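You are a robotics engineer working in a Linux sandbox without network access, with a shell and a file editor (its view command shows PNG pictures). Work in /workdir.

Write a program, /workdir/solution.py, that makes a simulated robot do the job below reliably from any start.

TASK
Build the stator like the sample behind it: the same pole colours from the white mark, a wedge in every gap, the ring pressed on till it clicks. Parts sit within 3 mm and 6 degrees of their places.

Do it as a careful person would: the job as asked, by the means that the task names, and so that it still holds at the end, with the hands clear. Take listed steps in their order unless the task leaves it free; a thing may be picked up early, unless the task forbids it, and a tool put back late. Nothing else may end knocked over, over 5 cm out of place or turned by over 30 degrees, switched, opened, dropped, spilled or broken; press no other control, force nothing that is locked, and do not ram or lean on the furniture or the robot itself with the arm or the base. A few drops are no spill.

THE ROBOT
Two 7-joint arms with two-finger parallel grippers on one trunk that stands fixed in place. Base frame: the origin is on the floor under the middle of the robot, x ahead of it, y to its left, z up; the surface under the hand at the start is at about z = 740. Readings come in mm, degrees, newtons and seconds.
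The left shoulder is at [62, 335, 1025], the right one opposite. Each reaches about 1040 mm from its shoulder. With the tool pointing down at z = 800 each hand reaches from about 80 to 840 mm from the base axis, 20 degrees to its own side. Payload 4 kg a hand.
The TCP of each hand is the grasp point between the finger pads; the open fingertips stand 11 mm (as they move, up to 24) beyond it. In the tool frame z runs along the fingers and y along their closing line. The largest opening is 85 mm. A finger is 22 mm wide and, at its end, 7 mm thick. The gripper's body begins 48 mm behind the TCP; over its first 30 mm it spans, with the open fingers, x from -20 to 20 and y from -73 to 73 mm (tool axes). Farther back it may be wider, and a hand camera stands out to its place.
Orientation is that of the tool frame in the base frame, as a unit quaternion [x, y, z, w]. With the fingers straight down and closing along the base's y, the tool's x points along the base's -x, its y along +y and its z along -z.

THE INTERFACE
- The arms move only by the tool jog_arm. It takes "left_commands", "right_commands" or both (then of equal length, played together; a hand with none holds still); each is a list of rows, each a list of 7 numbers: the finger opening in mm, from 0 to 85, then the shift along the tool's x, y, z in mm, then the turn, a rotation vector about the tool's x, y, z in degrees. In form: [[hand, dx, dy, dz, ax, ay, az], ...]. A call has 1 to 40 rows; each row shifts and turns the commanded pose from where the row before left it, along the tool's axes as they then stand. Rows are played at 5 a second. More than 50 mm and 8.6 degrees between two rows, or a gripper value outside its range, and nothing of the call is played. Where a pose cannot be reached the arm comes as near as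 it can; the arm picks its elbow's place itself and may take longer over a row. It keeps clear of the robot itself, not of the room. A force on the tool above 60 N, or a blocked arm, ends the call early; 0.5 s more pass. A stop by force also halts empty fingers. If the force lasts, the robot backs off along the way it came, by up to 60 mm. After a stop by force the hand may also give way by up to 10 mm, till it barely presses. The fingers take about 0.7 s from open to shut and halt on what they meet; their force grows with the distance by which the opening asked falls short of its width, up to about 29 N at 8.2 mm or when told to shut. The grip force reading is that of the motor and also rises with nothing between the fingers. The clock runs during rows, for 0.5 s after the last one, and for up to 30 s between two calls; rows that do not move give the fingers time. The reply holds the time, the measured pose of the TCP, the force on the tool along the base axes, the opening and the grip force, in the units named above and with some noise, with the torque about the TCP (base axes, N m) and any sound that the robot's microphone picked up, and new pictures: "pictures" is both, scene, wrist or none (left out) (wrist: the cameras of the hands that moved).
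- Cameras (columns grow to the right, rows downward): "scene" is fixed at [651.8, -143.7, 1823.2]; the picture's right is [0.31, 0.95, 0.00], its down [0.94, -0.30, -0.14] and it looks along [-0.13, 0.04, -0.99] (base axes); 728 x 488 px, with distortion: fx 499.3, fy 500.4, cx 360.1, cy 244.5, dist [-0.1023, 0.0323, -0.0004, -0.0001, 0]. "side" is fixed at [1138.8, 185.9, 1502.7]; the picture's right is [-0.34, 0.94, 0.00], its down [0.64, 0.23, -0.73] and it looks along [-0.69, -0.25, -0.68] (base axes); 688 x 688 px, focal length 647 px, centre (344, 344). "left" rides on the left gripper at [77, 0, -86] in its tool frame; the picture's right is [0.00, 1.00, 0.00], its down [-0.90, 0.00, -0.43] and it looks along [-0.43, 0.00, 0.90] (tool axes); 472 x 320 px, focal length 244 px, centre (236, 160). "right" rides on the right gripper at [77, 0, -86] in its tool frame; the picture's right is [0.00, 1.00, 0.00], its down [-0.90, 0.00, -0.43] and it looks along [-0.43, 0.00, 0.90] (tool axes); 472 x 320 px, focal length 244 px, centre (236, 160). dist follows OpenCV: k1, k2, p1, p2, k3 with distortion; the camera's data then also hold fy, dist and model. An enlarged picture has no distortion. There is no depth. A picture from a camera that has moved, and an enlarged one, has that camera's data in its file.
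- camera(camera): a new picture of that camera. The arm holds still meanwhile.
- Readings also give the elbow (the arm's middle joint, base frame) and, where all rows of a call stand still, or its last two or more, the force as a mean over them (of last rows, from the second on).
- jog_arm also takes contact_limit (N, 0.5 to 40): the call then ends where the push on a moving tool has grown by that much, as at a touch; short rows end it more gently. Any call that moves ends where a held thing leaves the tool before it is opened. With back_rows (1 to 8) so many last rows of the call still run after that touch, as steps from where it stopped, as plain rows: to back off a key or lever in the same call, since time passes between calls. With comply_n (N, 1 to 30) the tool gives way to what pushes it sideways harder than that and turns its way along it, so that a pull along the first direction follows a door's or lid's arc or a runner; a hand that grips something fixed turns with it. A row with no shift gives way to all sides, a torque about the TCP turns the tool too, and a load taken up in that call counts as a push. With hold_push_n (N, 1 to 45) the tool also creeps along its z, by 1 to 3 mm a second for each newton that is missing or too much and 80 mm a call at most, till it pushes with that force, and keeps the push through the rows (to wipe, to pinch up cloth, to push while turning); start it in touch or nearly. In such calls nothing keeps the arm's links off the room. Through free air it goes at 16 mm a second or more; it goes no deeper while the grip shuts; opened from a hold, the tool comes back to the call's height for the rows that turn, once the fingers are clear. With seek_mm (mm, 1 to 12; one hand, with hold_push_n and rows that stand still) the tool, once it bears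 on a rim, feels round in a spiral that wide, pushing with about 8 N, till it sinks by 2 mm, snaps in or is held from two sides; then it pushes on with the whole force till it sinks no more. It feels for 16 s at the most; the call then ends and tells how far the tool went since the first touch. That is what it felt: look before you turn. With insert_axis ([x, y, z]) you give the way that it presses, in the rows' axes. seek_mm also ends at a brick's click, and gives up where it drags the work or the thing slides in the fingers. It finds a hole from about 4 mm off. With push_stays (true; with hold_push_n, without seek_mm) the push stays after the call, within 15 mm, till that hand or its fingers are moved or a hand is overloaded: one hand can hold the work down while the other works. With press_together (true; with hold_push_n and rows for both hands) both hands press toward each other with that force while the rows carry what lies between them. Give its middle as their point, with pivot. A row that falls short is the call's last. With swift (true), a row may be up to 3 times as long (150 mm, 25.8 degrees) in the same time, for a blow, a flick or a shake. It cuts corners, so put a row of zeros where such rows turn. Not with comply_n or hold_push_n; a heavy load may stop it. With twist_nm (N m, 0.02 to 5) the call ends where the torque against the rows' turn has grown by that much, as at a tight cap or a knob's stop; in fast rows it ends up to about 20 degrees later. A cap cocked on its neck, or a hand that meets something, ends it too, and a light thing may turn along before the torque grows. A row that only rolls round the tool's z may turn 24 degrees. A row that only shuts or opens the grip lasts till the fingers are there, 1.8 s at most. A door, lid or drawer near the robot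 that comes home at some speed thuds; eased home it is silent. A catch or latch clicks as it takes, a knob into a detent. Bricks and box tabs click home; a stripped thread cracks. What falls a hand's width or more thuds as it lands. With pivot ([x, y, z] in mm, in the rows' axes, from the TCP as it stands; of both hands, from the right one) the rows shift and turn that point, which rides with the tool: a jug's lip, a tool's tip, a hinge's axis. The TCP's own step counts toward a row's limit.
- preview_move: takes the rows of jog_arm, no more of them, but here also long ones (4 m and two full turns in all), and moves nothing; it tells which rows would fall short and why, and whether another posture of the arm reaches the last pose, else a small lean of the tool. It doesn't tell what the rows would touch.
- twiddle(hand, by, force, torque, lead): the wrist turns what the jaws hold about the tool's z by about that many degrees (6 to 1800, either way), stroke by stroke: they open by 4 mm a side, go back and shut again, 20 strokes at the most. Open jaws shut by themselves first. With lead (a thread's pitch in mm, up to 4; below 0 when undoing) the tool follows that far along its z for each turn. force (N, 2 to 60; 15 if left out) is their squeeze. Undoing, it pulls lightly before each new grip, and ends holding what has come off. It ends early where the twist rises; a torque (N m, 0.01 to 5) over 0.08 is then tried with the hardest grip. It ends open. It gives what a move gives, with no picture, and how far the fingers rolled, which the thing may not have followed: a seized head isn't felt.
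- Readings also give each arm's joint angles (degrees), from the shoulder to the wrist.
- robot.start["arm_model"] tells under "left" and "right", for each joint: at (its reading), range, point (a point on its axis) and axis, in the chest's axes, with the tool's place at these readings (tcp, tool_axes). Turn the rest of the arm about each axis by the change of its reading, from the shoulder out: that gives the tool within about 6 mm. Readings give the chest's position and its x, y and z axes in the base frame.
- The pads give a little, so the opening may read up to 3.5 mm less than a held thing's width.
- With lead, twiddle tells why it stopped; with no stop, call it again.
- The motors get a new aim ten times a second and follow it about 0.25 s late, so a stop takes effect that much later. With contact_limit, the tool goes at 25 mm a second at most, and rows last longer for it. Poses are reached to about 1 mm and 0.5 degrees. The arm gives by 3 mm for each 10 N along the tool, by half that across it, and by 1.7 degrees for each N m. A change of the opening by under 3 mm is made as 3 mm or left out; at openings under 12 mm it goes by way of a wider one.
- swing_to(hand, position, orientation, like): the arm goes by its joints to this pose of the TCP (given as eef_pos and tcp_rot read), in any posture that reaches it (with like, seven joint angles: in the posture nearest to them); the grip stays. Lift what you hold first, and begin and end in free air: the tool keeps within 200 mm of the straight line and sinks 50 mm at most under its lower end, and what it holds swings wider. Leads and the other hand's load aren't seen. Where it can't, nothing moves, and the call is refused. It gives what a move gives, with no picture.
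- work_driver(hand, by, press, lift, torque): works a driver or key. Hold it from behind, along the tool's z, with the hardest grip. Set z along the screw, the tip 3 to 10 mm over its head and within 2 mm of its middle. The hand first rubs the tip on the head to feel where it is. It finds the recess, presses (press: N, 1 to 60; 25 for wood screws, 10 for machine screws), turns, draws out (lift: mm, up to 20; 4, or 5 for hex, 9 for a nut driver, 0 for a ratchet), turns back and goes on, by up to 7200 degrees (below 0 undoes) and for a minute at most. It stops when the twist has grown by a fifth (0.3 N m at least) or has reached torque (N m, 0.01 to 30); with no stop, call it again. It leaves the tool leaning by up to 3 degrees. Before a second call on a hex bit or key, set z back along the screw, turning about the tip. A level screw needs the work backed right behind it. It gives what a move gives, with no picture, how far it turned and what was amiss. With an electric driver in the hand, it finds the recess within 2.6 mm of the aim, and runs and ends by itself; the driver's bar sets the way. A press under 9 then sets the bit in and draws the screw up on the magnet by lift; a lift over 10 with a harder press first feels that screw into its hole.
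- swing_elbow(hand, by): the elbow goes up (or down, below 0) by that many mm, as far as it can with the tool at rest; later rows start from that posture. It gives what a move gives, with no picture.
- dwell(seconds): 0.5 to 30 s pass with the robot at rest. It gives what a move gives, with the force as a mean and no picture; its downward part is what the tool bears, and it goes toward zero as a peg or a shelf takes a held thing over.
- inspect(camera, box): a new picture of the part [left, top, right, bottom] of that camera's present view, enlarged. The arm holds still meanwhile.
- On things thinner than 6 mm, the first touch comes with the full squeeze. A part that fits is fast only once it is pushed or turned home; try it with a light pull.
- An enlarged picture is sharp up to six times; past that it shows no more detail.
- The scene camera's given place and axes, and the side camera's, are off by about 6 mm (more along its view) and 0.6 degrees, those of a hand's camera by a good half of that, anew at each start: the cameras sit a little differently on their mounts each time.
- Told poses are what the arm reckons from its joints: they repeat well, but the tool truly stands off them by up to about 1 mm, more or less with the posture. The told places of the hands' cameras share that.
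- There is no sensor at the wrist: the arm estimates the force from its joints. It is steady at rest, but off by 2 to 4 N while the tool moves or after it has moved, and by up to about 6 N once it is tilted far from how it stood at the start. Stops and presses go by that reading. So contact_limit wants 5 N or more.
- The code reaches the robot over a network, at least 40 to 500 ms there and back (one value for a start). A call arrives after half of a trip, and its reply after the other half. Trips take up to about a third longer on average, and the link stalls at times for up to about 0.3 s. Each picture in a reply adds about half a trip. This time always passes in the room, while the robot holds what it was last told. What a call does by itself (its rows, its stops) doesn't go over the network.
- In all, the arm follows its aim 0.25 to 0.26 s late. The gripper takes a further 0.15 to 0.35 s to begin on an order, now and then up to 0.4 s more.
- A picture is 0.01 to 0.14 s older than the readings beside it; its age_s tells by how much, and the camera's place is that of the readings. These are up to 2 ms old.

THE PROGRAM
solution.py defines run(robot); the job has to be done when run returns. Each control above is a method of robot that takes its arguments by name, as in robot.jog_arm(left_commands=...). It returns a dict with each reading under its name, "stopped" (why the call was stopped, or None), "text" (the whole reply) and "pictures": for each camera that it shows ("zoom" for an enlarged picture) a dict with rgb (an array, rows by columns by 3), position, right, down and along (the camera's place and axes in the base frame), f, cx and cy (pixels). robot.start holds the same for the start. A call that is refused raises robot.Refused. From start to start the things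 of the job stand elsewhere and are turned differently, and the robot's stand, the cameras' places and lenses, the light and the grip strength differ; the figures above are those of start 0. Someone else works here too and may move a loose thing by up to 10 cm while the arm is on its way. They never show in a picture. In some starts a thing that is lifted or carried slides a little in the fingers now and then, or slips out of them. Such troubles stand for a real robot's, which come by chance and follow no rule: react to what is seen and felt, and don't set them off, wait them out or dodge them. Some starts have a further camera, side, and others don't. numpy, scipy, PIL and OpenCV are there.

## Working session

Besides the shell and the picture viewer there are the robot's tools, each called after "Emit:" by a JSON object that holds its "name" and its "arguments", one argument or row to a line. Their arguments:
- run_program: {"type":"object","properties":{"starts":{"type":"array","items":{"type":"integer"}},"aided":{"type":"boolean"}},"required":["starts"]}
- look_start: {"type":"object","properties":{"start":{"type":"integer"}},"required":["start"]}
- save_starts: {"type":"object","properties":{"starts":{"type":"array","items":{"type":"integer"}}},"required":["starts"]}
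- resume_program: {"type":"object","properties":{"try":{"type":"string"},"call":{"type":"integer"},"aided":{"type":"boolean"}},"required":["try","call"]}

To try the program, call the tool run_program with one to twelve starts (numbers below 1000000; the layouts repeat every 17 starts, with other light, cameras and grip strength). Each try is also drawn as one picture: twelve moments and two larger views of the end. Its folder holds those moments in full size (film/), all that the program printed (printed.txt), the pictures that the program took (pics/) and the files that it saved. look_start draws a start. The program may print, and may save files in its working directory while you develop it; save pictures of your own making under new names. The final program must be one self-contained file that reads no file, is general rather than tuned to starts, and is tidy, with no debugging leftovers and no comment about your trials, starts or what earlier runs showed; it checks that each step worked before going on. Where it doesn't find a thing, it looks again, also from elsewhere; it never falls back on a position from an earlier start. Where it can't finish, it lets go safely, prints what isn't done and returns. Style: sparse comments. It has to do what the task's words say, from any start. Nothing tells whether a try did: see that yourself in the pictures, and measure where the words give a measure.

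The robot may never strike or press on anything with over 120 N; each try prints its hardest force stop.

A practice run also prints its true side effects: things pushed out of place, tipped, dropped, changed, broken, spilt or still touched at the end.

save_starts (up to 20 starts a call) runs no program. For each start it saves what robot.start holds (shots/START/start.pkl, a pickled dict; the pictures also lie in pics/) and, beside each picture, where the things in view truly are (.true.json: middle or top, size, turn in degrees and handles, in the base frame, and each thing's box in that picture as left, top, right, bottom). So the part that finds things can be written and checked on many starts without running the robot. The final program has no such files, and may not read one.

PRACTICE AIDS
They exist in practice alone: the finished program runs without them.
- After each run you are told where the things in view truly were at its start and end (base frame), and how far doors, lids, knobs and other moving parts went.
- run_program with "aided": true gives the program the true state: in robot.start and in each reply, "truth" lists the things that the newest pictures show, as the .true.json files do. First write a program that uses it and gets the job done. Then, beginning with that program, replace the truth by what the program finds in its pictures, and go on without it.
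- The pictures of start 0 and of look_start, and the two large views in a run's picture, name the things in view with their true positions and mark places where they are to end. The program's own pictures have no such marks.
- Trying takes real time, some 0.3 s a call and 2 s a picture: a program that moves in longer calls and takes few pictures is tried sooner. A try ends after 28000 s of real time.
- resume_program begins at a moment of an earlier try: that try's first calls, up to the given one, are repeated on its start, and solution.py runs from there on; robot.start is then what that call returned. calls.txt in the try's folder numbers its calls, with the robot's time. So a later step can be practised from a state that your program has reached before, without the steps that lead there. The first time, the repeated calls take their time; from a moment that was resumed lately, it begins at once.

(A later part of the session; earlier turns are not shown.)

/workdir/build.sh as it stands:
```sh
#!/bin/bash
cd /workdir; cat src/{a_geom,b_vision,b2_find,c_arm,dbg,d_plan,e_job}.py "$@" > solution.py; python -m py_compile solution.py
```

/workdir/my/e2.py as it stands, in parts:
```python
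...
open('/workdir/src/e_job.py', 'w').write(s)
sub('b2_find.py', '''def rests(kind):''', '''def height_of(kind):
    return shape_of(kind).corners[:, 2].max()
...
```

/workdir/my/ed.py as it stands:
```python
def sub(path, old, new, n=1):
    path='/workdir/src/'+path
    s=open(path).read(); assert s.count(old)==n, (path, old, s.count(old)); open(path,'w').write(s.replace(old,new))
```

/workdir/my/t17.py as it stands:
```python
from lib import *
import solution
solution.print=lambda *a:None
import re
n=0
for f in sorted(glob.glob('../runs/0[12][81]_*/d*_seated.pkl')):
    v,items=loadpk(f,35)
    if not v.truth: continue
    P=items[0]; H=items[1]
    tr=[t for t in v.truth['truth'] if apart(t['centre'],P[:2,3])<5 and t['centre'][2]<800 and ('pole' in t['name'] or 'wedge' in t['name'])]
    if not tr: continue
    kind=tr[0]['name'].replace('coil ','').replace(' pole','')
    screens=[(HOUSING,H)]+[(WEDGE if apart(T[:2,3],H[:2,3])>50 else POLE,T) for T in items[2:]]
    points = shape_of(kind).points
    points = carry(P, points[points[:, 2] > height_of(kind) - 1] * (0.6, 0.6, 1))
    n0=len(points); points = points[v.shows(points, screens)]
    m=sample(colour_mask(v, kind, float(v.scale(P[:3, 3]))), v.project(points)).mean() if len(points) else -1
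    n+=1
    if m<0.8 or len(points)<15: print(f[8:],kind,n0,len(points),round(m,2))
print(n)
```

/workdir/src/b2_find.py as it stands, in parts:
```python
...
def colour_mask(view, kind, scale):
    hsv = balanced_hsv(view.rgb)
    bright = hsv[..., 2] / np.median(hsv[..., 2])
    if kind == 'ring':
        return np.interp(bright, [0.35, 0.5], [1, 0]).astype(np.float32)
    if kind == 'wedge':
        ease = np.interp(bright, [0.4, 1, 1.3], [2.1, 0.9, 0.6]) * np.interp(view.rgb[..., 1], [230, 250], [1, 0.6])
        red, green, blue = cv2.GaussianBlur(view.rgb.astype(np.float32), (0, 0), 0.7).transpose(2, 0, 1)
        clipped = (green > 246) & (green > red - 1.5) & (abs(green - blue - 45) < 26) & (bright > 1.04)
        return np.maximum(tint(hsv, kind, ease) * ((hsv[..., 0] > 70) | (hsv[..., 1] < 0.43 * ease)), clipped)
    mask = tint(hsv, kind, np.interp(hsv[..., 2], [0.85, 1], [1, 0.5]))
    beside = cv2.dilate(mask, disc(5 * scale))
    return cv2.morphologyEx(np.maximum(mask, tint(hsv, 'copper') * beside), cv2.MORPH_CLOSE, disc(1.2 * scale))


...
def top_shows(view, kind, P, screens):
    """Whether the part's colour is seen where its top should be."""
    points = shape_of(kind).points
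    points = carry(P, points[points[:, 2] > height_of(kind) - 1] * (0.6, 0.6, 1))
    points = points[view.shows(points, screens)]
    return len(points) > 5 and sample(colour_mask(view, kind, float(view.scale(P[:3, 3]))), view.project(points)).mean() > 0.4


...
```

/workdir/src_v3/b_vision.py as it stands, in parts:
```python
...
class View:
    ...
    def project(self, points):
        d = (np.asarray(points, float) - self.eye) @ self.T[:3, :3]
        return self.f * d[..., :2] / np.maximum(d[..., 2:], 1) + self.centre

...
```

View /workdir/my/m1.jpg

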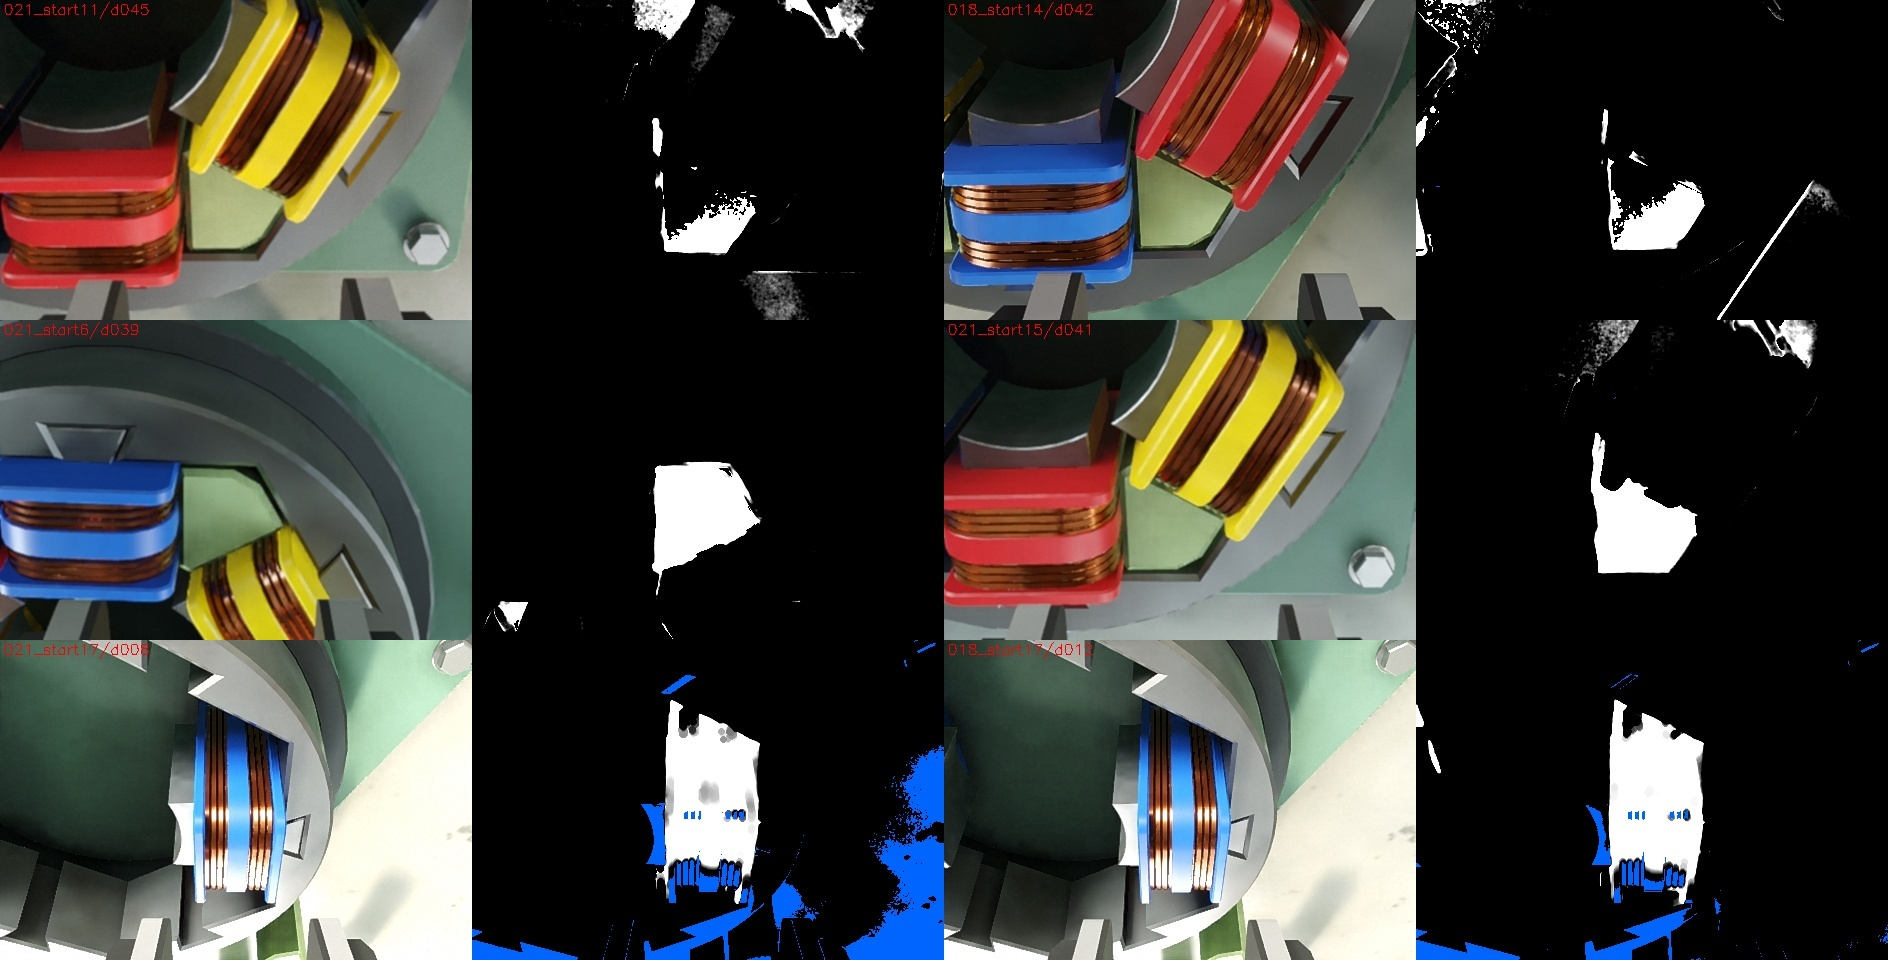

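```bash
cd /workdir && cat > my/e1.py <<'EOF'
from ed import sub
sub('b2_find.py',"(hsv[..., 1] < 0.43 * ease))","(hsv[..., 1] < 0.56))")
sub('b2_find.py',"view.project(points)).mean() > 0.4","view.project(points)).mean() > 0.25")
EOF
(cd my; python e1.py); ./build.sh; cd my; python t17.py
```

```text
018_start10/d023_seated.pkl yellow 92 92 0.8
018_start17/d008_seated.pkl blue 92 92 0.77
018_start17/d012_seated.pkl blue 92 92 0.49
021_start11/d162_seated.pkl wedge 44 13 1.0
021_start17/d008_seated.pkl blue 92 92 0.38
021_start5/d008_seated.pkl blue 92 92 0.69
021_start5/d032_seated.pkl yellow 92 92 0.69
187
```

Emit:
{"name": "run_program", "arguments": {
  "starts": [6,7,11,16,17,0,1,2,4,13],
  "aided": true
}}

```text
start 6: the program ran to its end; ended at 574 s after 269 calls; force stops 0; side effects: none; picture: runs/022_start6/film.png
truly, at the start (base frame, mm): red pole middle [583.0, 205.0, 773.0], turned -121.0 degrees; coil wedge middle [416.0, -137.0, 766.0], turned -85.0 degrees; yellow pole middle [389.0, 114.0, 773.0], turned -175.0 degrees; coil wedge middle [412.0, -232.0, 766.0], turned -58.0 degrees; blue pole middle [420.0, 298.0, 773.0], turned 178.0 degrees; coil wedge middle [419.0, -393.0, 766.0], turned -72.0 degrees; red pole middle [519.0, 283.0, 773.0], turned 28.0 degrees; coil wedge middle [471.0, -252.0, 766.0], turned -19.0 degrees; yellow pole middle [598.0, 73.0, 773.0], turned -124.0 degrees; coil wedge middle [401.0, -282.0, 766.0], turned 73.0 degrees; blue pole middle [498.0, 151.0, 773.0], turned 157.0 degrees; coil wedge middle [509.0, -318.0, 766.0], turned -83.0 degrees; locking ring middle [650.0, -320.0, 756.0], turned -87.0 degrees
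truly, at the end (base frame, mm): red pole middle [507.0, -70.0, 787.0], turned 180.0 degrees; coil wedge middle [601.0, -43.0, 780.0], turned 30.0 degrees; yellow pole middle [531.0, -111.0, 787.0], turned -118.0 degrees; coil wedge middle [555.0, -123.0, 780.0], turned -88.0 degrees; blue pole middle [579.0, -111.0, 787.0], turned -59.0 degrees; coil wedge middle [601.0, -97.0, 780.0], turned -29.0 degrees; red pole middle [603.0, -70.0, 787.0], turned 1.0 degrees; coil wedge middle [555.0, -16.0, 780.0], turned 90.0 degrees; yellow pole middle [579.0, -29.0, 787.0], turned 60.0 degrees; coil wedge middle [508.0, -97.0, 780.0], turned -149.0 degrees; blue pole middle [531.0, -28.0, 787.0], turned 120.0 degrees; coil wedge middle [510.0, -43.0, 780.0], turned 150.0 degrees; locking ring middle [555.0, -70.0, 817.0], turned 90.0 degrees
Done: poles and wedges are seated and the ring has clicked. ['493 ring slipped out of the ', '509 ing is to be seen at 555'] 2

start 7: the program ran to its end; ended at 675 s after 313 calls; force stops 0; side effects: none; picture: runs/022_start7/film.png
truly, at the start (base frame, mm): red pole middle [690.0, 261.0, 773.0], turned -84.0 degrees; coil wedge middle [482.0, -185.0, 766.0], turned -119.0 degrees; yellow pole middle [562.0, 126.0, 773.0], turned 29.0 degrees; coil wedge middle [535.0, -228.0, 766.0], turned -61.0 degrees; blue pole middle [556.0, 376.0, 773.0], turned -167.0 degrees; coil wedge middle [612.0, -413.0, 766.0], turned -93.0 degrees; red pole middle [650.0, 369.0, 773.0], turned 59.0 degrees; coil wedge middle [578.0, -136.0, 766.0], turned -7.0 degrees; yellow pole middle [697.0, 157.0, 773.0], turned -94.0 degrees; coil wedge middle [603.0, -272.0, 766.0], turned 73.0 degrees; blue pole middle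 [519.0, 256.0, 773.0], turned 174.0 degrees; coil wedge middle [526.0, -348.0, 766.0], turned -22.0 degrees; locking ring middle [748.0, -246.0, 756.0], turned -105.0 degrees; sample stator middle [859.0, 112.0, 815.0], turned -78.0 degrees
truly, at the end (base frame, mm): red pole middle [608.0, -20.0, 787.0], turned 180.0 degrees; coil wedge middle [608.0, -47.0, 780.0], turned -149.0 degrees; yellow pole middle [631.0, -61.0, 787.0], turned -120.0 degrees; coil wedge middle [701.0, -47.0, 780.0], turned -30.0 degrees; blue pole middle [632.0, 22.0, 787.0], turned 121.0 degrees; coil wedge middle [655.0, 34.0, 780.0], turned 90.0 degrees; red pole middle [703.0, -20.0, 787.0], turned 0.0 degrees; coil wedge middle [609.0, 8.0, 780.0], turned 150.0 degrees; yellow pole middle [679.0, 21.0, 787.0], turned 59.0 degrees; coil wedge middle [702.0, 7.0, 780.0], turned 30.0 degrees; blue pole middle [678.0, -61.0, 787.0], turned -58.0 degrees; coil wedge middle [655.0, -74.0, 780.0], turned -88.0 degrees; locking ring middle [655.0, -20.0, 817.0], turned -90.0 degrees
Done: poles and wedges are seated and the ring has clicked. ['256 red pole slipped out of ', '272 ed pole is to be seen at', '512 wedge slipped out of the', '526 edge is to be seen at 65'] 4

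start 11: the program ran to its end; ended at 724 s after 293 calls; force stops 0; side effects: none; picture: runs/022_start11/film.png
truly, at the start (base frame, mm): red pole middle [689.0, 185.0, 773.0], turned -82.0 degrees; coil wedge middle [493.0, -130.0, 766.0], turned -83.0 degrees; yellow pole middle [546.0, 128.0, 773.0], turned 31.0 degrees; coil wedge middle [539.0, -339.0, 766.0], turned -25.0 degrees; blue pole middle [520.0, 227.0, 773.0], turned 173.0 degrees; coil wedge middle [516.0, -398.0, 766.0], turned -151.0 degrees; red pole middle [714.0, 247.0, 773.0], turned -18.0 degrees; coil wedge middle [508.0, -248.0, 766.0], turned -10.0 degrees; yellow pole middle [744.0, 51.0, 773.0], turned -115.0 degrees; coil wedge middle [563.0, -215.0, 766.0], turned 100.0 degrees; blue pole middle [624.0, 210.0, 773.0], turned 42.0 degrees; coil wedge middle [716.0, -425.0, 766.0], turned -97.0 degrees; locking ring middle [715.0, -289.0, 756.0], turned -83.0 degrees
truly, at the end (base frame, mm): red pole middle [607.0, -70.0, 787.0], turned 180.0 degrees; coil wedge middle [700.0, -44.0, 780.0], turned 30.0 degrees; yellow pole middle [631.0, -111.0, 787.0], turned -120.0 degrees; coil wedge middle [701.0, -97.0, 780.0], turned -31.0 degrees; blue pole middle [678.0, -111.0, 787.0], turned -59.0 degrees; coil wedge middle [655.0, -124.0, 780.0], turned -89.0 degrees; red pole middle [703.0, -70.0, 787.0], turned 0.0 degrees; coil wedge middle [609.0, -97.0, 780.0], turned -150.0 degrees; yellow pole middle [679.0, -29.0, 787.0], turned 59.0 degrees; coil wedge middle [655.0, -16.0, 780.0], turned 90.0 degrees; blue pole middle [631.0, -29.0, 787.0], turned 120.0 degrees; coil wedge middle [608.0, -43.0, 780.0], turned 150.0 degrees; locking ring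 middle [655.0, -70.0, 817.0], turned 90.0 degrees
Done: poles and wedges are seated and the ring has clicked. ['413 lue pole is to be seen a'] 1

start 16: the program ran to its end; ended at 790 s after 334 calls; force stops 0; side effects: none; picture: runs/022_start16/film.png
truly, at the start (base frame, mm): red pole middle [692.0, 290.0, 773.0], turned -58.0 degrees; coil wedge middle [443.0, -65.0, 766.0], turned -122.0 degrees; yellow pole middle [493.0, 181.0, 773.0], turned 31.0 degrees; coil wedge middle [417.0, -127.0, 766.0], turned -39.0 degrees; blue pole middle [574.0, 315.0, 773.0], turned -140.0 degrees; coil wedge middle [414.0, -207.0, 766.0], turned 84.0 degrees; red pole middle [718.0, 368.0, 773.0], turned 100.0 degrees; coil wedge middle [582.0, -95.0, 766.0], turned -16.0 degrees; yellow pole middle [611.0, 162.0, 773.0], turned -105.0 degrees; coil wedge middle [547.0, -252.0, 766.0], turned 36.0 degrees; blue pole middle [489.0, 305.0, 773.0], turned -168.0 degrees; coil wedge middle [484.0, -205.0, 766.0], turned -128.0 degrees; locking ring middle [681.0, -238.0, 756.0], turned -166.0 degrees
truly, at the end (base frame, mm): red pole middle [603.0, 30.0, 787.0], turned 1.0 degrees; coil wedge middle [602.0, 3.0, 780.0], turned -30.0 degrees; yellow pole middle [579.0, 71.0, 787.0], turned 61.0 degrees; coil wedge middle [555.0, -22.0, 780.0], turned -90.0 degrees; blue pole middle [531.0, 71.0, 787.0], turned 120.0 degrees; coil wedge middle [509.0, 3.0, 780.0], turned -150.0 degrees; red pole middle [507.0, 30.0, 787.0], turned -180.0 degrees; coil wedge middle [555.0, 83.0, 780.0], turned 90.0 degrees; yellow pole middle [531.0, -11.0, 787.0], turned -120.0 degrees; coil wedge middle [602.0, 56.0, 780.0], turned 29.0 degrees; blue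 pole middle [579.0, -11.0, 787.0], turned -60.0 degrees; coil wedge middle [509.0, 57.0, 780.0], turned 151.0 degrees; locking ring middle [555.0, 30.0, 817.0], turned -90.0 degrees
Done: poles and wedges are seated and the ring has clicked. ['203 yellow pole slipped out ', '221 ellow pole is to be seen', '477 wedge slipped out of the', '496 edge is to be seen at 55'] 4

start 17: the program ran to its end; ended at 565 s after 251 calls; force stops 0; side effects: none; picture: runs/022_start17/film.png
truly, at the start (base frame, mm): red pole middle [645.0, 89.0, 773.0], turned -60.0 degrees; coil wedge middle [383.0, -382.0, 766.0], turned -93.0 degrees; yellow pole middle [415.0, -97.0, 773.0], turned -172.0 degrees; coil wedge middle [414.0, -307.0, 766.0], turned -86.0 degrees; blue pole middle [412.0, 75.0, 773.0], turned 157.0 degrees; coil wedge middle [396.0, -506.0, 766.0], turned 164.0 degrees; red pole middle [628.0, 213.0, 773.0], turned 143.0 degrees; coil wedge middle [428.0, -370.0, 766.0], turned -9.0 degrees; yellow pole middle [507.0, -13.0, 773.0], turned 60.0 degrees; coil wedge middle [500.0, -286.0, 766.0], turned 76.0 degrees; blue pole middle [514.0, 109.0, 773.0], turned 163.0 degrees; coil wedge middle [496.0, -476.0, 766.0], turned -138.0 degrees; locking ring middle [693.0, -388.0, 756.0], turned -112.0 degrees
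truly, at the end (base frame, mm): red pole middle [508.0, -170.0, 787.0], turned 179.0 degrees; coil wedge middle [508.0, -197.0, 780.0], turned -150.0 degrees; yellow pole middle [531.0, -211.0, 787.0], turned -119.0 degrees; coil wedge middle [555.0, -224.0, 780.0], turned -90.0 degrees; blue pole middle [578.0, -211.0, 787.0], turned -59.0 degrees; coil wedge middle [602.0, -143.0, 780.0], turned 30.0 degrees; red pole middle [603.0, -170.0, 787.0], turned -1.0 degrees; coil wedge middle [602.0, -197.0, 780.0], turned -30.0 degrees; yellow pole middle [579.0, -129.0, 787.0], turned 60.0 degrees; coil wedge middle [555.0, -116.0, 780.0], turned 91.0 degrees; blue pole middle [531.0, -128.0, 787.0], turned 120.0 degrees; coil wedge middle [508.0, -144.0, 780.0], turned 150.0 degrees; locking ring middle [555.0, -170.0, 817.0], turned -91.0 degrees
Done: poles and wedges are seated and the ring has clicked. [] 0

start 0: the program ran to its end; ended at 540 s after 248 calls; force stops 0; side effects: none; picture: runs/022_start0/film.png
truly, at the start (base frame, mm): red pole middle [645.0, 89.0, 773.0], turned -60.0 degrees; coil wedge middle [383.0, -382.0, 766.0], turned -93.0 degrees; yellow pole middle [415.0, -97.0, 773.0], turned -172.0 degrees; coil wedge middle [414.0, -307.0, 766.0], turned -86.0 degrees; blue pole middle [412.0, 75.0, 773.0], turned 157.0 degrees; coil wedge middle [396.0, -506.0, 766.0], turned 164.0 degrees; red pole middle [628.0, 213.0, 773.0], turned 143.0 degrees; coil wedge middle [428.0, -370.0, 766.0], turned -9.0 degrees; yellow pole middle [507.0, -13.0, 773.0], turned 60.0 degrees; coil wedge middle [500.0, -286.0, 766.0], turned 76.0 degrees; blue pole middle [514.0, 109.0, 773.0], turned 163.0 degrees; coil wedge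 middle [496.0, -476.0, 766.0], turned -138.0 degrees; locking ring middle [693.0, -388.0, 756.0], turned -112.0 degrees
truly, at the end (base frame, mm): red pole middle [507.0, -170.0, 787.0], turned 180.0 degrees; coil wedge middle [508.0, -197.0, 780.0], turned -150.0 degrees; yellow pole middle [531.0, -211.0, 787.0], turned -119.0 degrees; coil wedge middle [554.0, -223.0, 780.0], turned -89.0 degrees; blue pole middle [578.0, -212.0, 787.0], turned -59.0 degrees; coil wedge middle [601.0, -143.0, 780.0], turned 30.0 degrees; red pole middle [603.0, -170.0, 787.0], turned 0.0 degrees; coil wedge middle [601.0, -196.0, 780.0], turned -30.0 degrees; yellow pole middle [579.0, -129.0, 787.0], turned 60.0 degrees; coil wedge middle [555.0, -116.0, 780.0], turned 90.0 degrees; blue pole middle [531.0, -128.0, 787.0], turned 120.0 degrees; coil wedge middle [508.0, -143.0, 780.0], turned 150.0 degrees; locking ring middle [555.0, -170.0, 817.0], turned 90.0 degrees
Done: poles and wedges are seated and the ring has clicked. [] 0

start 1: the program ran to its end; ended at 606 s after 277 calls; force stops 0; side effects: none; picture: runs/022_start1/film.png
truly, at the start (base frame, mm): red pole middle [784.0, 124.0, 773.0], turned -62.0 degrees; coil wedge middle [639.0, -301.0, 766.0], turned 65.0 degrees; yellow pole middle [715.0, -49.0, 773.0], turned 40.0 degrees; coil wedge middle [491.0, -334.0, 766.0], turned -87.0 degrees; blue pole middle [489.0, 201.0, 773.0], turned 156.0 degrees; coil wedge middle [504.0, -433.0, 766.0], turned -141.0 degrees; red pole middle [629.0, 214.0, 773.0], turned 97.0 degrees; coil wedge middle [580.0, -314.0, 766.0], turned 8.0 degrees; yellow pole middle [781.0, -9.0, 773.0], turned -95.0 degrees; coil wedge middle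 [587.0, -401.0, 766.0], turned 62.0 degrees; blue pole middle [576.0, -23.0, 773.0], turned 161.0 degrees; coil wedge middle [606.0, -500.0, 766.0], turned -89.0 degrees; locking ring middle [741.0, -461.0, 756.0], turned 177.0 degrees
truly, at the end (base frame, mm): red pole middle [703.0, -170.0, 787.0], turned 0.0 degrees; coil wedge middle [608.0, -143.0, 780.0], turned 150.0 degrees; yellow pole middle [631.0, -211.0, 787.0], turned -120.0 degrees; coil wedge middle [608.0, -196.0, 780.0], turned -150.0 degrees; blue pole middle [631.0, -129.0, 787.0], turned 120.0 degrees; coil wedge middle [655.0, -224.0, 780.0], turned -90.0 degrees; red pole middle [607.0, -170.0, 787.0], turned -180.0 degrees; coil wedge middle [701.0, -197.0, 780.0], turned -30.0 degrees; yellow pole middle [679.0, -129.0, 787.0], turned 60.0 degrees; coil wedge middle [702.0, -143.0, 780.0], turned 28.0 degrees; blue pole middle [678.0, -211.0, 787.0], turned -59.0 degrees; coil wedge middle [655.0, -116.0, 780.0], turned 91.0 degrees; locking ring middle [655.0, -170.0, 817.0], turned -90.0 degrees
Done: poles and wedges are seated and the ring has clicked. [] 0

start 2: the program ran to its end; ended at 652 s after 305 calls; force stops 0; side effects: none; picture: runs/022_start2/film.png
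truly, at the start (base frame, mm): red pole middle [605.0, 231.0, 773.0], turned -109.0 degrees; coil wedge middle [391.0, -169.0, 766.0], turned 96.0 degrees; yellow pole middle [413.0, 184.0, 773.0], turned 44.0 degrees; coil wedge middle [395.0, -219.0, 766.0], turned -49.0 degrees; blue pole middle [407.0, 348.0, 773.0], turned -156.0 degrees; coil wedge middle [409.0, -288.0, 766.0], turned 156.0 degrees; red pole middle [650.0, 361.0, 773.0], turned 69.0 degrees; coil wedge middle [462.0, -147.0, 766.0], turned -21.0 degrees; yellow pole middle [634.0, 140.0, 773.0], turned -71.0 degrees; coil wedge middle [476.0, -263.0, 766.0], turned -101.0 degrees; blue pole middle [411.0, 261.0, 773.0], turned -167.0 degrees; coil wedge middle [542.0, -242.0, 766.0], turned -142.0 degrees; locking ring middle [679.0, -287.0, 756.0], turned -84.0 degrees; sample stator middle [837.0, 131.0, 815.0], turned -122.0 degrees
truly, at the end (base frame, mm): red pole middle [603.0, -20.0, 787.0], turned 0.0 degrees; coil wedge middle [601.0, -47.0, 780.0], turned -30.0 degrees; yellow pole middle [531.0, -61.0, 787.0], turned -120.0 degrees; coil wedge middle [555.0, -74.0, 780.0], turned -91.0 degrees; blue pole middle [578.0, -62.0, 787.0], turned -59.0 degrees; coil wedge middle [508.0, -47.0, 780.0], turned -148.0 degrees; red pole middle [507.0, -20.0, 787.0], turned -179.0 degrees; coil wedge middle [555.0, 34.0, 780.0], turned 90.0 degrees; yellow pole middle [579.0, 22.0, 787.0], turned 60.0 degrees; coil wedge middle [601.0, 6.0, 780.0], turned 30.0 degrees; blue pole middle [531.0, 21.0, 787.0], turned 120.0 degrees; coil wedge middle [509.0, 7.0, 780.0], turned 151.0 degrees; locking ring middle [555.0, -20.0, 817.0], turned 90.0 degrees
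Done: poles and wedges are seated and the ring has clicked. ['175 red pole does not go in', '205 ed pole is to be seen at'] 2

start 4: the program ran to its end; ended at 697 s after 311 calls; force stops 0; side effects: none; picture: runs/022_start4/film.png
truly, at the start (base frame, mm): red pole middle [741.0, 187.0, 773.0], turned -98.0 degrees; coil wedge middle [497.0, -216.0, 766.0], turned -71.0 degrees; yellow pole middle [502.0, 70.0, 773.0], turned 7.0 degrees; coil wedge middle [482.0, -271.0, 766.0], turned -68.0 degrees; blue pole middle [549.0, 243.0, 773.0], turned 158.0 degrees; coil wedge middle [490.0, -412.0, 766.0], turned -85.0 degrees; red pole middle [716.0, 300.0, 773.0], turned -3.0 degrees; coil wedge middle [537.0, -329.0, 766.0], turned -1.0 degrees; yellow pole middle [731.0, 42.0, 773.0], turned -65.0 degrees; coil wedge middle [536.0, -269.0, 766.0], turned -121.0 degrees; blue pole middle [583.0, 171.0, 773.0], turned 176.0 degrees; coil wedge middle [555.0, -483.0, 766.0], turned -108.0 degrees; locking ring middle [733.0, -302.0, 756.0], turned -61.0 degrees
truly, at the end (base frame, mm): red pole middle [608.0, -120.0, 787.0], turned -180.0 degrees; coil wedge middle [702.0, -147.0, 780.0], turned -29.0 degrees; yellow pole middle [631.0, -161.0, 787.0], turned -120.0 degrees; coil wedge middle [608.0, -147.0, 780.0], turned -151.0 degrees; blue pole middle [631.0, -78.0, 787.0], turned 120.0 degrees; coil wedge middle [655.0, -173.0, 780.0], turned -91.0 degrees; red pole middle [702.0, -120.0, 787.0], turned 1.0 degrees; coil wedge middle [702.0, -93.0, 780.0], turned 30.0 degrees; yellow pole middle [679.0, -79.0, 787.0], turned 61.0 degrees; coil wedge middle [656.0, -66.0, 780.0], turned 91.0 degrees; blue pole middle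 [678.0, -161.0, 787.0], turned -59.0 degrees; coil wedge middle [609.0, -93.0, 780.0], turned 150.0 degrees; locking ring middle [655.0, -120.0, 817.0], turned 90.0 degrees
Done: poles and wedges are seated and the ring has clicked. ['578 wedge slipped out of the', '591 edge is to be seen at 65', '603 edge is to be seen at 52'] 3

start 13: the program ran to its end; ended at 523 s after 247 calls; force stops 0; side effects: none; picture: runs/022_start13/film.png
truly, at the start (base frame, mm): red pole middle [740.0, 278.0, 773.0], turned -76.0 degrees; coil wedge middle [542.0, -183.0, 766.0], turned -55.0 degrees; yellow pole middle [611.0, 193.0, 773.0], turned -4.0 degrees; coil wedge middle [490.0, -216.0, 766.0], turned -46.0 degrees; blue pole middle [622.0, 327.0, 773.0], turned -68.0 degrees; coil wedge middle [507.0, -313.0, 766.0], turned -52.0 degrees; red pole middle [806.0, 301.0, 773.0], turned 115.0 degrees; coil wedge middle [641.0, -212.0, 766.0], turned 0.0 degrees; yellow pole middle [699.0, 154.0, 773.0], turned 113.0 degrees; coil wedge middle [669.0, -314.0, 766.0], turned 120.0 degrees; blue pole middle [537.0, 126.0, 773.0], turned -172.0 degrees; coil wedge middle [545.0, -256.0, 766.0], turned -153.0 degrees; locking ring middle [798.0, -234.0, 756.0], turned -78.0 degrees
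truly, at the end (base frame, mm): red pole middle [607.0, -20.0, 787.0], turned -180.0 degrees; coil wedge middle [702.0, 7.0, 780.0], turned 30.0 degrees; yellow pole middle [631.0, -61.0, 787.0], turned -120.0 degrees; coil wedge middle [655.0, -74.0, 780.0], turned -90.0 degrees; blue pole middle [631.0, 22.0, 787.0], turned 120.0 degrees; coil wedge middle [609.0, -46.0, 780.0], turned -150.0 degrees; red pole middle [703.0, -20.0, 787.0], turned 0.0 degrees; coil wedge middle [655.0, 34.0, 780.0], turned 90.0 degrees; yellow pole middle [679.0, 21.0, 787.0], turned 60.0 degrees; coil wedge middle [608.0, 7.0, 780.0], turned 151.0 degrees; blue pole middle [679.0, -61.0, 787.0], turned -60.0 degrees; coil wedge middle [701.0, -47.0, 780.0], turned -30.0 degrees; locking ring middle [655.0, -20.0, 817.0], turned -90.0 degrees
Done: poles and wedges are seated and the ring has clicked. [] 0
```

View /workdir/runs/022_start7/film.png

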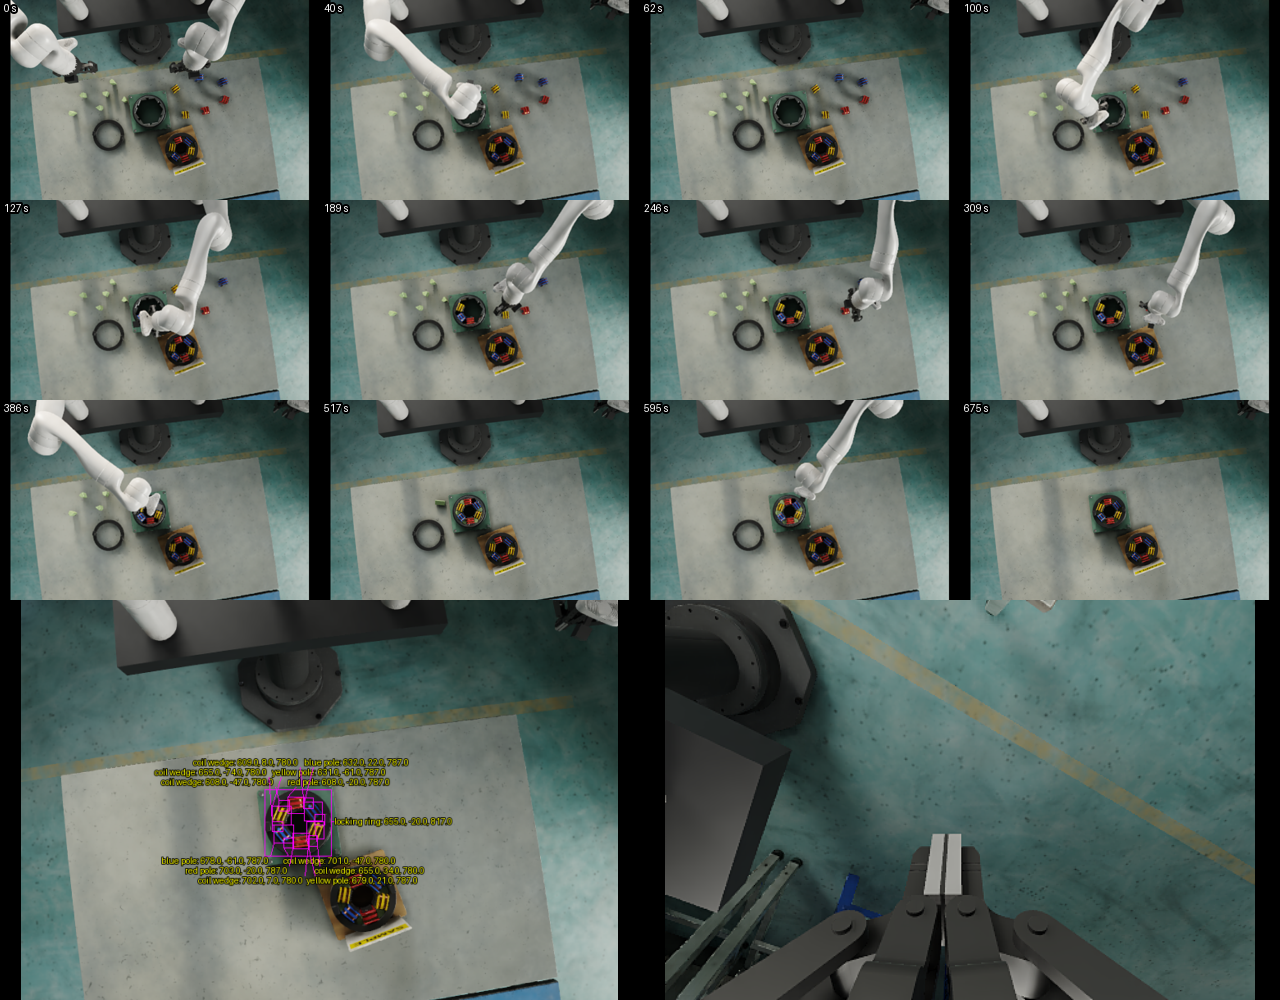

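```bash
cd /workdir; ls runs/022_start7 | grep -v '^d0' | head -30; ls runs/022_start7/film; f(){ grep -v -E "^ +(held|found|predicted|->|tail)|^survey|^   (view|off)" runs/022_start$1/log.txt | cut -c1-170 | grep -A$3 -B$4 -m1 -E "$2"; echo; }; f 6 "lost" 22 3; f 7 "wedge slipped" 22 1; f 2 "TROUBLE" 14 16; f 11 TROUBLE 8 6
```

```text
calls.txt
film
film.png
log.txt
pics
printed.txt
solution.py
state0.pkl
state1.pkl
state10.pkl
state11.pkl
state12.pkl
state2.pkl
state3.pkl
state4.pkl
state5.pkl
state6.pkl
state7.pkl
state8.pkl
state9.pkl
00_0s.png
01_40s.png
02_62s.png
03_100s.png
04_127s.png
05_189s.png
06_246s.png
07_309s.png
08_386s.png
09_517s.png
10_595s.png
11_675s.png
  plan right 0.0 w 22.0 tilt 0 0 twist -110 54 goal [556. -70. 801.] 0
  hover [651.22, -320.57, 740.5, 0.01, 0.02, 93.56] 0.92 1.0 ERR [1.2, -0.6, -0.0] -179 tilt 0
  grip True 22.0 [ 0.8 -0.4  2. ] [0.34, 0.96, 0.47, -0.23, 0.07, 0.24] 492.0
   lost ['stopped in row 4 (right hand): the held thing left the tool; the commanded pose is now the measured one'] 0.0 [-1.9  3.7 96.6] 493.4 []
TROUBLE the ring slipped out of the fingers [(34.6, []), (0.0, [])]
ring to 90 by right from [556. -70.] t 497.4
  seated [0.44, -0.09, 2.88, -0.15, 0.14, 0.06] 0.38 12 ERR [-93.3, 243.9, 63.4] -3 tilt 0 []
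  locate ring False 0.0 0.0 False
TROUBLE no ring is to be seen at 555, -69 [(34.6, []), (85.0, [])]
ring to 90 by right from [ 652. -311.] t 514.1
  locate ring [650.1, -314.39, 741.28, 0.0, 0.04, 93.68] 0.74 ERR [1.1, -0.4, 0.8] -179 tilt 0
  plan right 0.0 w 22.0 tilt 0 0 twist -110 54 goal [556. -70. 801.] 0
  hover [649.89, -314.8, 740.83, -0.0, 0.04, 93.03] 0.92 1.0 ERR [0.9, -0.8, 0.3] -180 tilt 0
  grip True 22.0 [ 1.4  0.3 -0.4] [0.01, 0.1, -0.22, 0.11, -0.1, -0.22] 530.3
  measure [0.63, -0.15, -0.59, -0.45, 0.29, -0.28] 0.7 H [-0.08, -0.08, -0.32, -0.0, 0.0, -0.04] 0.82 22.0 [ 1.9 -1.5 -0.3] ERR [0.7, -0.1, 0.1] 180 tilt 0
  down True 2 [0.09, -0.45, 2.77, -0.01, 0.37, 0.17] [ 1.5 -0.1  0.2] 22.0
  seated [-0.11, -0.24, 1.39, -0.41, -0.08, 0.08] 0.88 1 ERR [0.6, 0.5, -0.1] -180 tilt 0 []
heard [[], []]
  press right 6 -118
  press left 12 110
  touch left [556.2   6.8 861. ] [0. 1. 2.]
  touch right [ 555.8 -143.5  859.8] [1.2 0.2 0.1]
  push 22 left [557.    6.1 857.2] [-4.6  8.8 21.4] ['heard: snap']
  push 22 right [ 556.5 -143.   856.8] [-4.9 -3.3 20.9] ['heard: snap']
Done: poles and wedges are seated and the ring has clicked.

   lost ['heard: thud', 'stopped in row 8 (right hand): the held thing left the tool; the commanded pose is now the measured one'] 0.0 [ 3.2 21.3 96.1] 512.7 ['heard: thu
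TROUBLE the wedge slipped out of the fingers [(34.9, []), (0.0, ['heard: thud'])]
wedge to -30 by right from [655. -20.] t 516.5
  seated [0.01, -0.06, 0.23, 0.14, -0.01, 0.03] 0.87 1 ERR [0.4, 53.8, 1.1] -61 tilt 0 []
  locate wedge False 0.0 0.0 False
TROUBLE no wedge is to be seen at 654, -20 [(34.9, []), (85.3, [])]
wedge to -30 by right from [ 594. -163.] t 532.2
  locate wedge [593.08, -138.09, 753.98, 87.34, 37.51, -56.09] 0.93 0.14 ERR [3.7, -0.2, 0.6] 0 tilt 90
  locate wedge [593.02, -138.19, 753.68, 87.05, 37.22, -56.25] 0.92 0.1 ERR [3.6, -0.2, 0.4] -1 tilt 90
  plan right 10.3 w 23.2 tilt 44 46 twist -51 111 goal [517. 104. 741.] 0
  hover [592.64, -139.02, 753.33, 87.12, 37.13, -56.35] 0.9 0.92 ERR [3.2, -1.1, 0.1] -1 tilt 90
  grip True 22.8 [ 1.8 -1.5 -3.3] [0.39, 0.13, -0.5, 0.12, -0.06, 0.03] 567.4
  in hand [3.31, -1.76, -0.26, -1.06, -2.05, -0.43] 0.93 22.8 ERR [0.3, 0.4, 1.1] 1 tilt 2
  set down [0.07, 0.38, -0.12, -0.31, -0.29, 0.28] [ 1.5 -3.1  0. ] 0.93
wedge to -30 by left from [515. 105.] t 360.1
  locate wedge [516.4, 103.02, 740.68, 0.0, 0.01, 149.37] 0.9 0.08 ERR [0.4, -1.0, 0.7] -1 tilt 0
  plan left 0.0 w 23.2 tilt 0 0 twist 41 45 goal [608.   7. 754.] 0
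  hover [516.35, 103.41, 740.48, 0.01, 0.01, 149.79] 0.93 0.93 ERR [0.4, -0.6, 0.5] -0 tilt 0
  grip True 22.8 [0.3 0.5 0.3] [0.64, 1.0, 0.13, -0.11, -0.34, -0.32] 604.4
  measure [-0.43, 1.15, -1.43, -0.51, 1.35, 0.38] 0.89 H [-0.07, 0.35, -0.01, 0.0, -0.0, -0.03] 0.89 22.8 [0.3 1.2 0. ] ERR [-0.2, -0.6, 1.1] -0 tilt 3
  down False 30.6 [-0.88, -0.1, 64.03, -0.05, -0.16, 0.54] [ 0.3  0.3 -1.4] 22.8
  measure [0.28, 0.33, -0.65, 0.11, 0.2, -0.05] 0.94 H [-0.04, 0.31, -0.05, -0.0, -0.0, -0.01] 0.88 22.8 [ 1.2  0.5 -0.7] ERR [-1.0, -0.7, -0.2] -0 tilt 1
  down True 30.0 [-0.16, -0.45, 29.51, 0.0, 0.14, -0.11] [ 0.5 -0.5 -0.8] 22.8
  seated [0.04, -0.15, -0.4, 0.26, 0.01, 0.04] 1.0 1 ERR [-0.7, -1.1, -0.3] -0 tilt 0 []

  seated [-0.04, 0.2, 0.52, -0.08, 0.09, -0.03] 0.99 1 ERR [-0.4, 0.4, 0.8] 0 tilt 0 []
red to 180 by left from [608. 234.] t 121.3
  locate red [608.16, 232.71, 740.2, -0.0, -0.0, -109.97] 0.82 0.14 ERR [3.2, 1.7, 0.2] -1 tilt 0
  plan left 1.1 w 24.8 tilt 8 8 twist 7 131 goal [602. -20. 754.] 0
  hover [607.7, 233.32, 740.44, -0.0, -0.0, -108.93] 0.68 0.77 ERR [2.7, 2.3, 0.4] 0 tilt 0
  grip True 25.3 [ 0.6 -1.   1.9] [1.54, 0.4, -0.17, 0.08, -0.03, 0.22] 137.9
  measure [1.93, -0.62, 0.26, -0.22, -1.49, -0.34] 0.92 H [-0.19, 0.17, 0.06, -0.01, -0.01, 0.01] 0.94 25.3 [ 1.6 -0.9 -2.7] ERR [-1.2, 0.6, 0.8] -0 tilt 2
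  down False 2 [0.52, 0.22, 37.29, 0.15, 0.08, -0.06] [-0.2  1.3 -4.2] 25.3
  measure [0.07, -0.11, 0.32, -0.28, -0.14, -0.02] 0.94 H [0.03, 0.15, -0.06, -0.01, -0.01, 0.0] 0.96 25.3 [ 0.   0.1 -3. ] ERR [-1.1, 0.4, 0.9] 0 tilt 0
  down False 2 [0.64, 0.29, 37.72, -0.13, -0.2, 0.1] [ 0.3  2.2 -3.7] 25.3
  measure [-0.27, -0.19, -0.18, -0.25, 0.27, 0.23] 0.95 H [-0.08, 0.22, -0.0, -0.01, -0.01, 0.02] 0.95 25.3 [ 0.  -0.5 -1.8] ERR [-1.1, 0.2, 0.8] 0 tilt 1
  down False 2 [-0.1, -0.47, 37.43, 0.18, -0.19, -0.01] [-1.5  0.7 -3.7] 25.3
  measure [-0.16, 0.04, 0.1, 0.03, 0.11, -0.02] 0.95 H [0.02, 0.11, -0.15, -0.01, -0.01, 0.01] 0.94 25.3 [-0.8 -1.4 -3.1] ERR [-0.6, 0.9, 0.4] 0 tilt 1
  down False 2 [-0.05, 0.66, 38.58, 0.13, -0.15, 0.15] [-1.   1.6 -2. ] 25.3
  measure [0.02, -0.06, 0.02, -0.11, 0.01, 0.13] 0.95 H [-0.11, 0.21, 0.05, -0.01, -0.01, 0.01] 0.94 25.3 [-0.3  0.1 -3.7] ERR [-0.4, 1.0, 0.6] -0 tilt 1
  down False 2 [-0.51, -2.24, 40.33, -0.31, 0.15, -0.22] [-1.9  0.3 -3. ] 25.3
TROUBLE the red pole does not go in [(25.3, []), (85.1, [])]
  in hand [0.22, -0.63, 0.03, -0.34, -0.22, -0.05] 0.93 25.3 ERR [0.6, 0.6, 0.1] 0 tilt 1
  set down [0.18, -0.71, 0.35, -0.33, -0.25, 0.19] [-0.3 -1.6 -1.3] 0.93
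red to 0 by right from [555. -20.] t 82.2
  seated [0.0, 0.03, 0.53, 0.07, -0.04, -0.03] 0.71 12 ERR [-99.0, -252.6, 15.1] -71 tilt 0 []
  seated [-0.06, -0.03, 3.39, 0.1, 0.02, 0.04] 0.66 12 ERR [-5.1, -252.7, 18.0] 109 tilt 0 []
  locate red False 0.0 0.0 False
TROUBLE no red pole is to be seen at 554, -19 [(42.4, []), (85.1, [])]
yellow to 60 by left from [418. 181.] t 191.5
  locate yellow [413.29, 182.69, 740.45, -0.0, 0.0, 42.93] 0.88 0.17 ERR [0.3, -1.3, 0.4] -1 tilt 0
  locate yellow [412.25, 183.28, 740.1, -0.01, -0.01, 42.88] 0.84 0.25 ERR [-0.8, -0.7, 0.1] -1 tilt 0
  plan left 4.0 w 24.8 tilt 0 0 twist -9 -155 goal [531. -61. 754.] 0
  hover [412.39, 183.24, 740.07, -0.01, -0.01, 43.3] 0.97 0.89 ERR [-0.6, -0.8, 0.1] -1 tilt 0
  grip True 25.3 [-2.3 -0.5 -0.4] [-0.04, -0.76, -0.52, 0.12, -0.31, -0.18] 243.3
  measure [0.32, -0.4, 0.39, -0.3, 0.1, -0.01] 0.91 H [-0.13, 0.01, 0.09, -0.01, 0.0, 0.02] 0.93 25.3 [ 0.3  0.6 -4.8] ERR [0.3, 0.3, 0.8] -1 tilt 1

  grip True 25.3 [-1.   0.3  0.8] [1.04, -1.36, 0.8, 0.09, -0.14, 0.11] 387.6
  measure [0.09, -0.44, 0.39, 0.1, 0.89, -0.31] 0.85 H [-0.33, 0.03, 0.24, 0.01, -0.01, -0.02] 0.78 25.3 [-0.4  1.1 -2.6] ERR [0.4, -0.8, 0.7] 1 tilt 2
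  down True 2 [-1.07, -0.85, 1.31, -0.11, 0.47, -0.06] [ 3.8  1.8 -1. ] 25.3
  seated [-0.07, -0.21, 0.22, 0.32, -0.11, -0.06] 0.89 1 ERR [-0.7, 0.4, 0.9] 1 tilt 0 []
blue to -60 by left from [516. 226.] t 367.8
  locate blue False 0.0 0.0 False
TROUBLE no blue pole is to be seen at 516, 226 [(85.1, []), (34.9, [])]
blue to -60 by left from [626. 214.] t 418.9
  locate blue [623.7, 209.83, 740.45, 0.01, -0.0, 42.5] 0.85 0.14 ERR [-0.3, -0.2, 0.5] 0 tilt 0
  locate blue [623.57, 209.92, 740.64, 0.0, -0.0, 42.56] 0.85 0.25 ERR [-0.4, -0.1, 0.6] 1 tilt 0
  plan left 0.3 w 24.8 tilt 8 8 twist -27 84 goal [631. -29. 755.] 0
  hover [623.47, 209.66, 740.86, 0.0, -0.01, 42.51] 0.99 0.87 ERR [-0.5, -0.3, 0.9] 1 tilt 0
  grip True 25.3 [-0.4  0.3  0.3] [-0.22, 0.23, -0.57, 0.14, 0.33, 0.05] 452.2
  measure [0.0, -0.52, 0.32, 0.13, 0.07, 0.21] 0.91 H [-0.26, 0.01, -0.03, 0.0, 0.0, -0.04] 0.92 25.3 [-0.2  0.7 -3.2] ERR [1.3, -0.4, 1.6] 0 tilt 0
  down True 2 [0.04, -0.85, 2.07, -0.09, 0.16, -0.05] [-0.2  1.5 -2.3] 25.3
```

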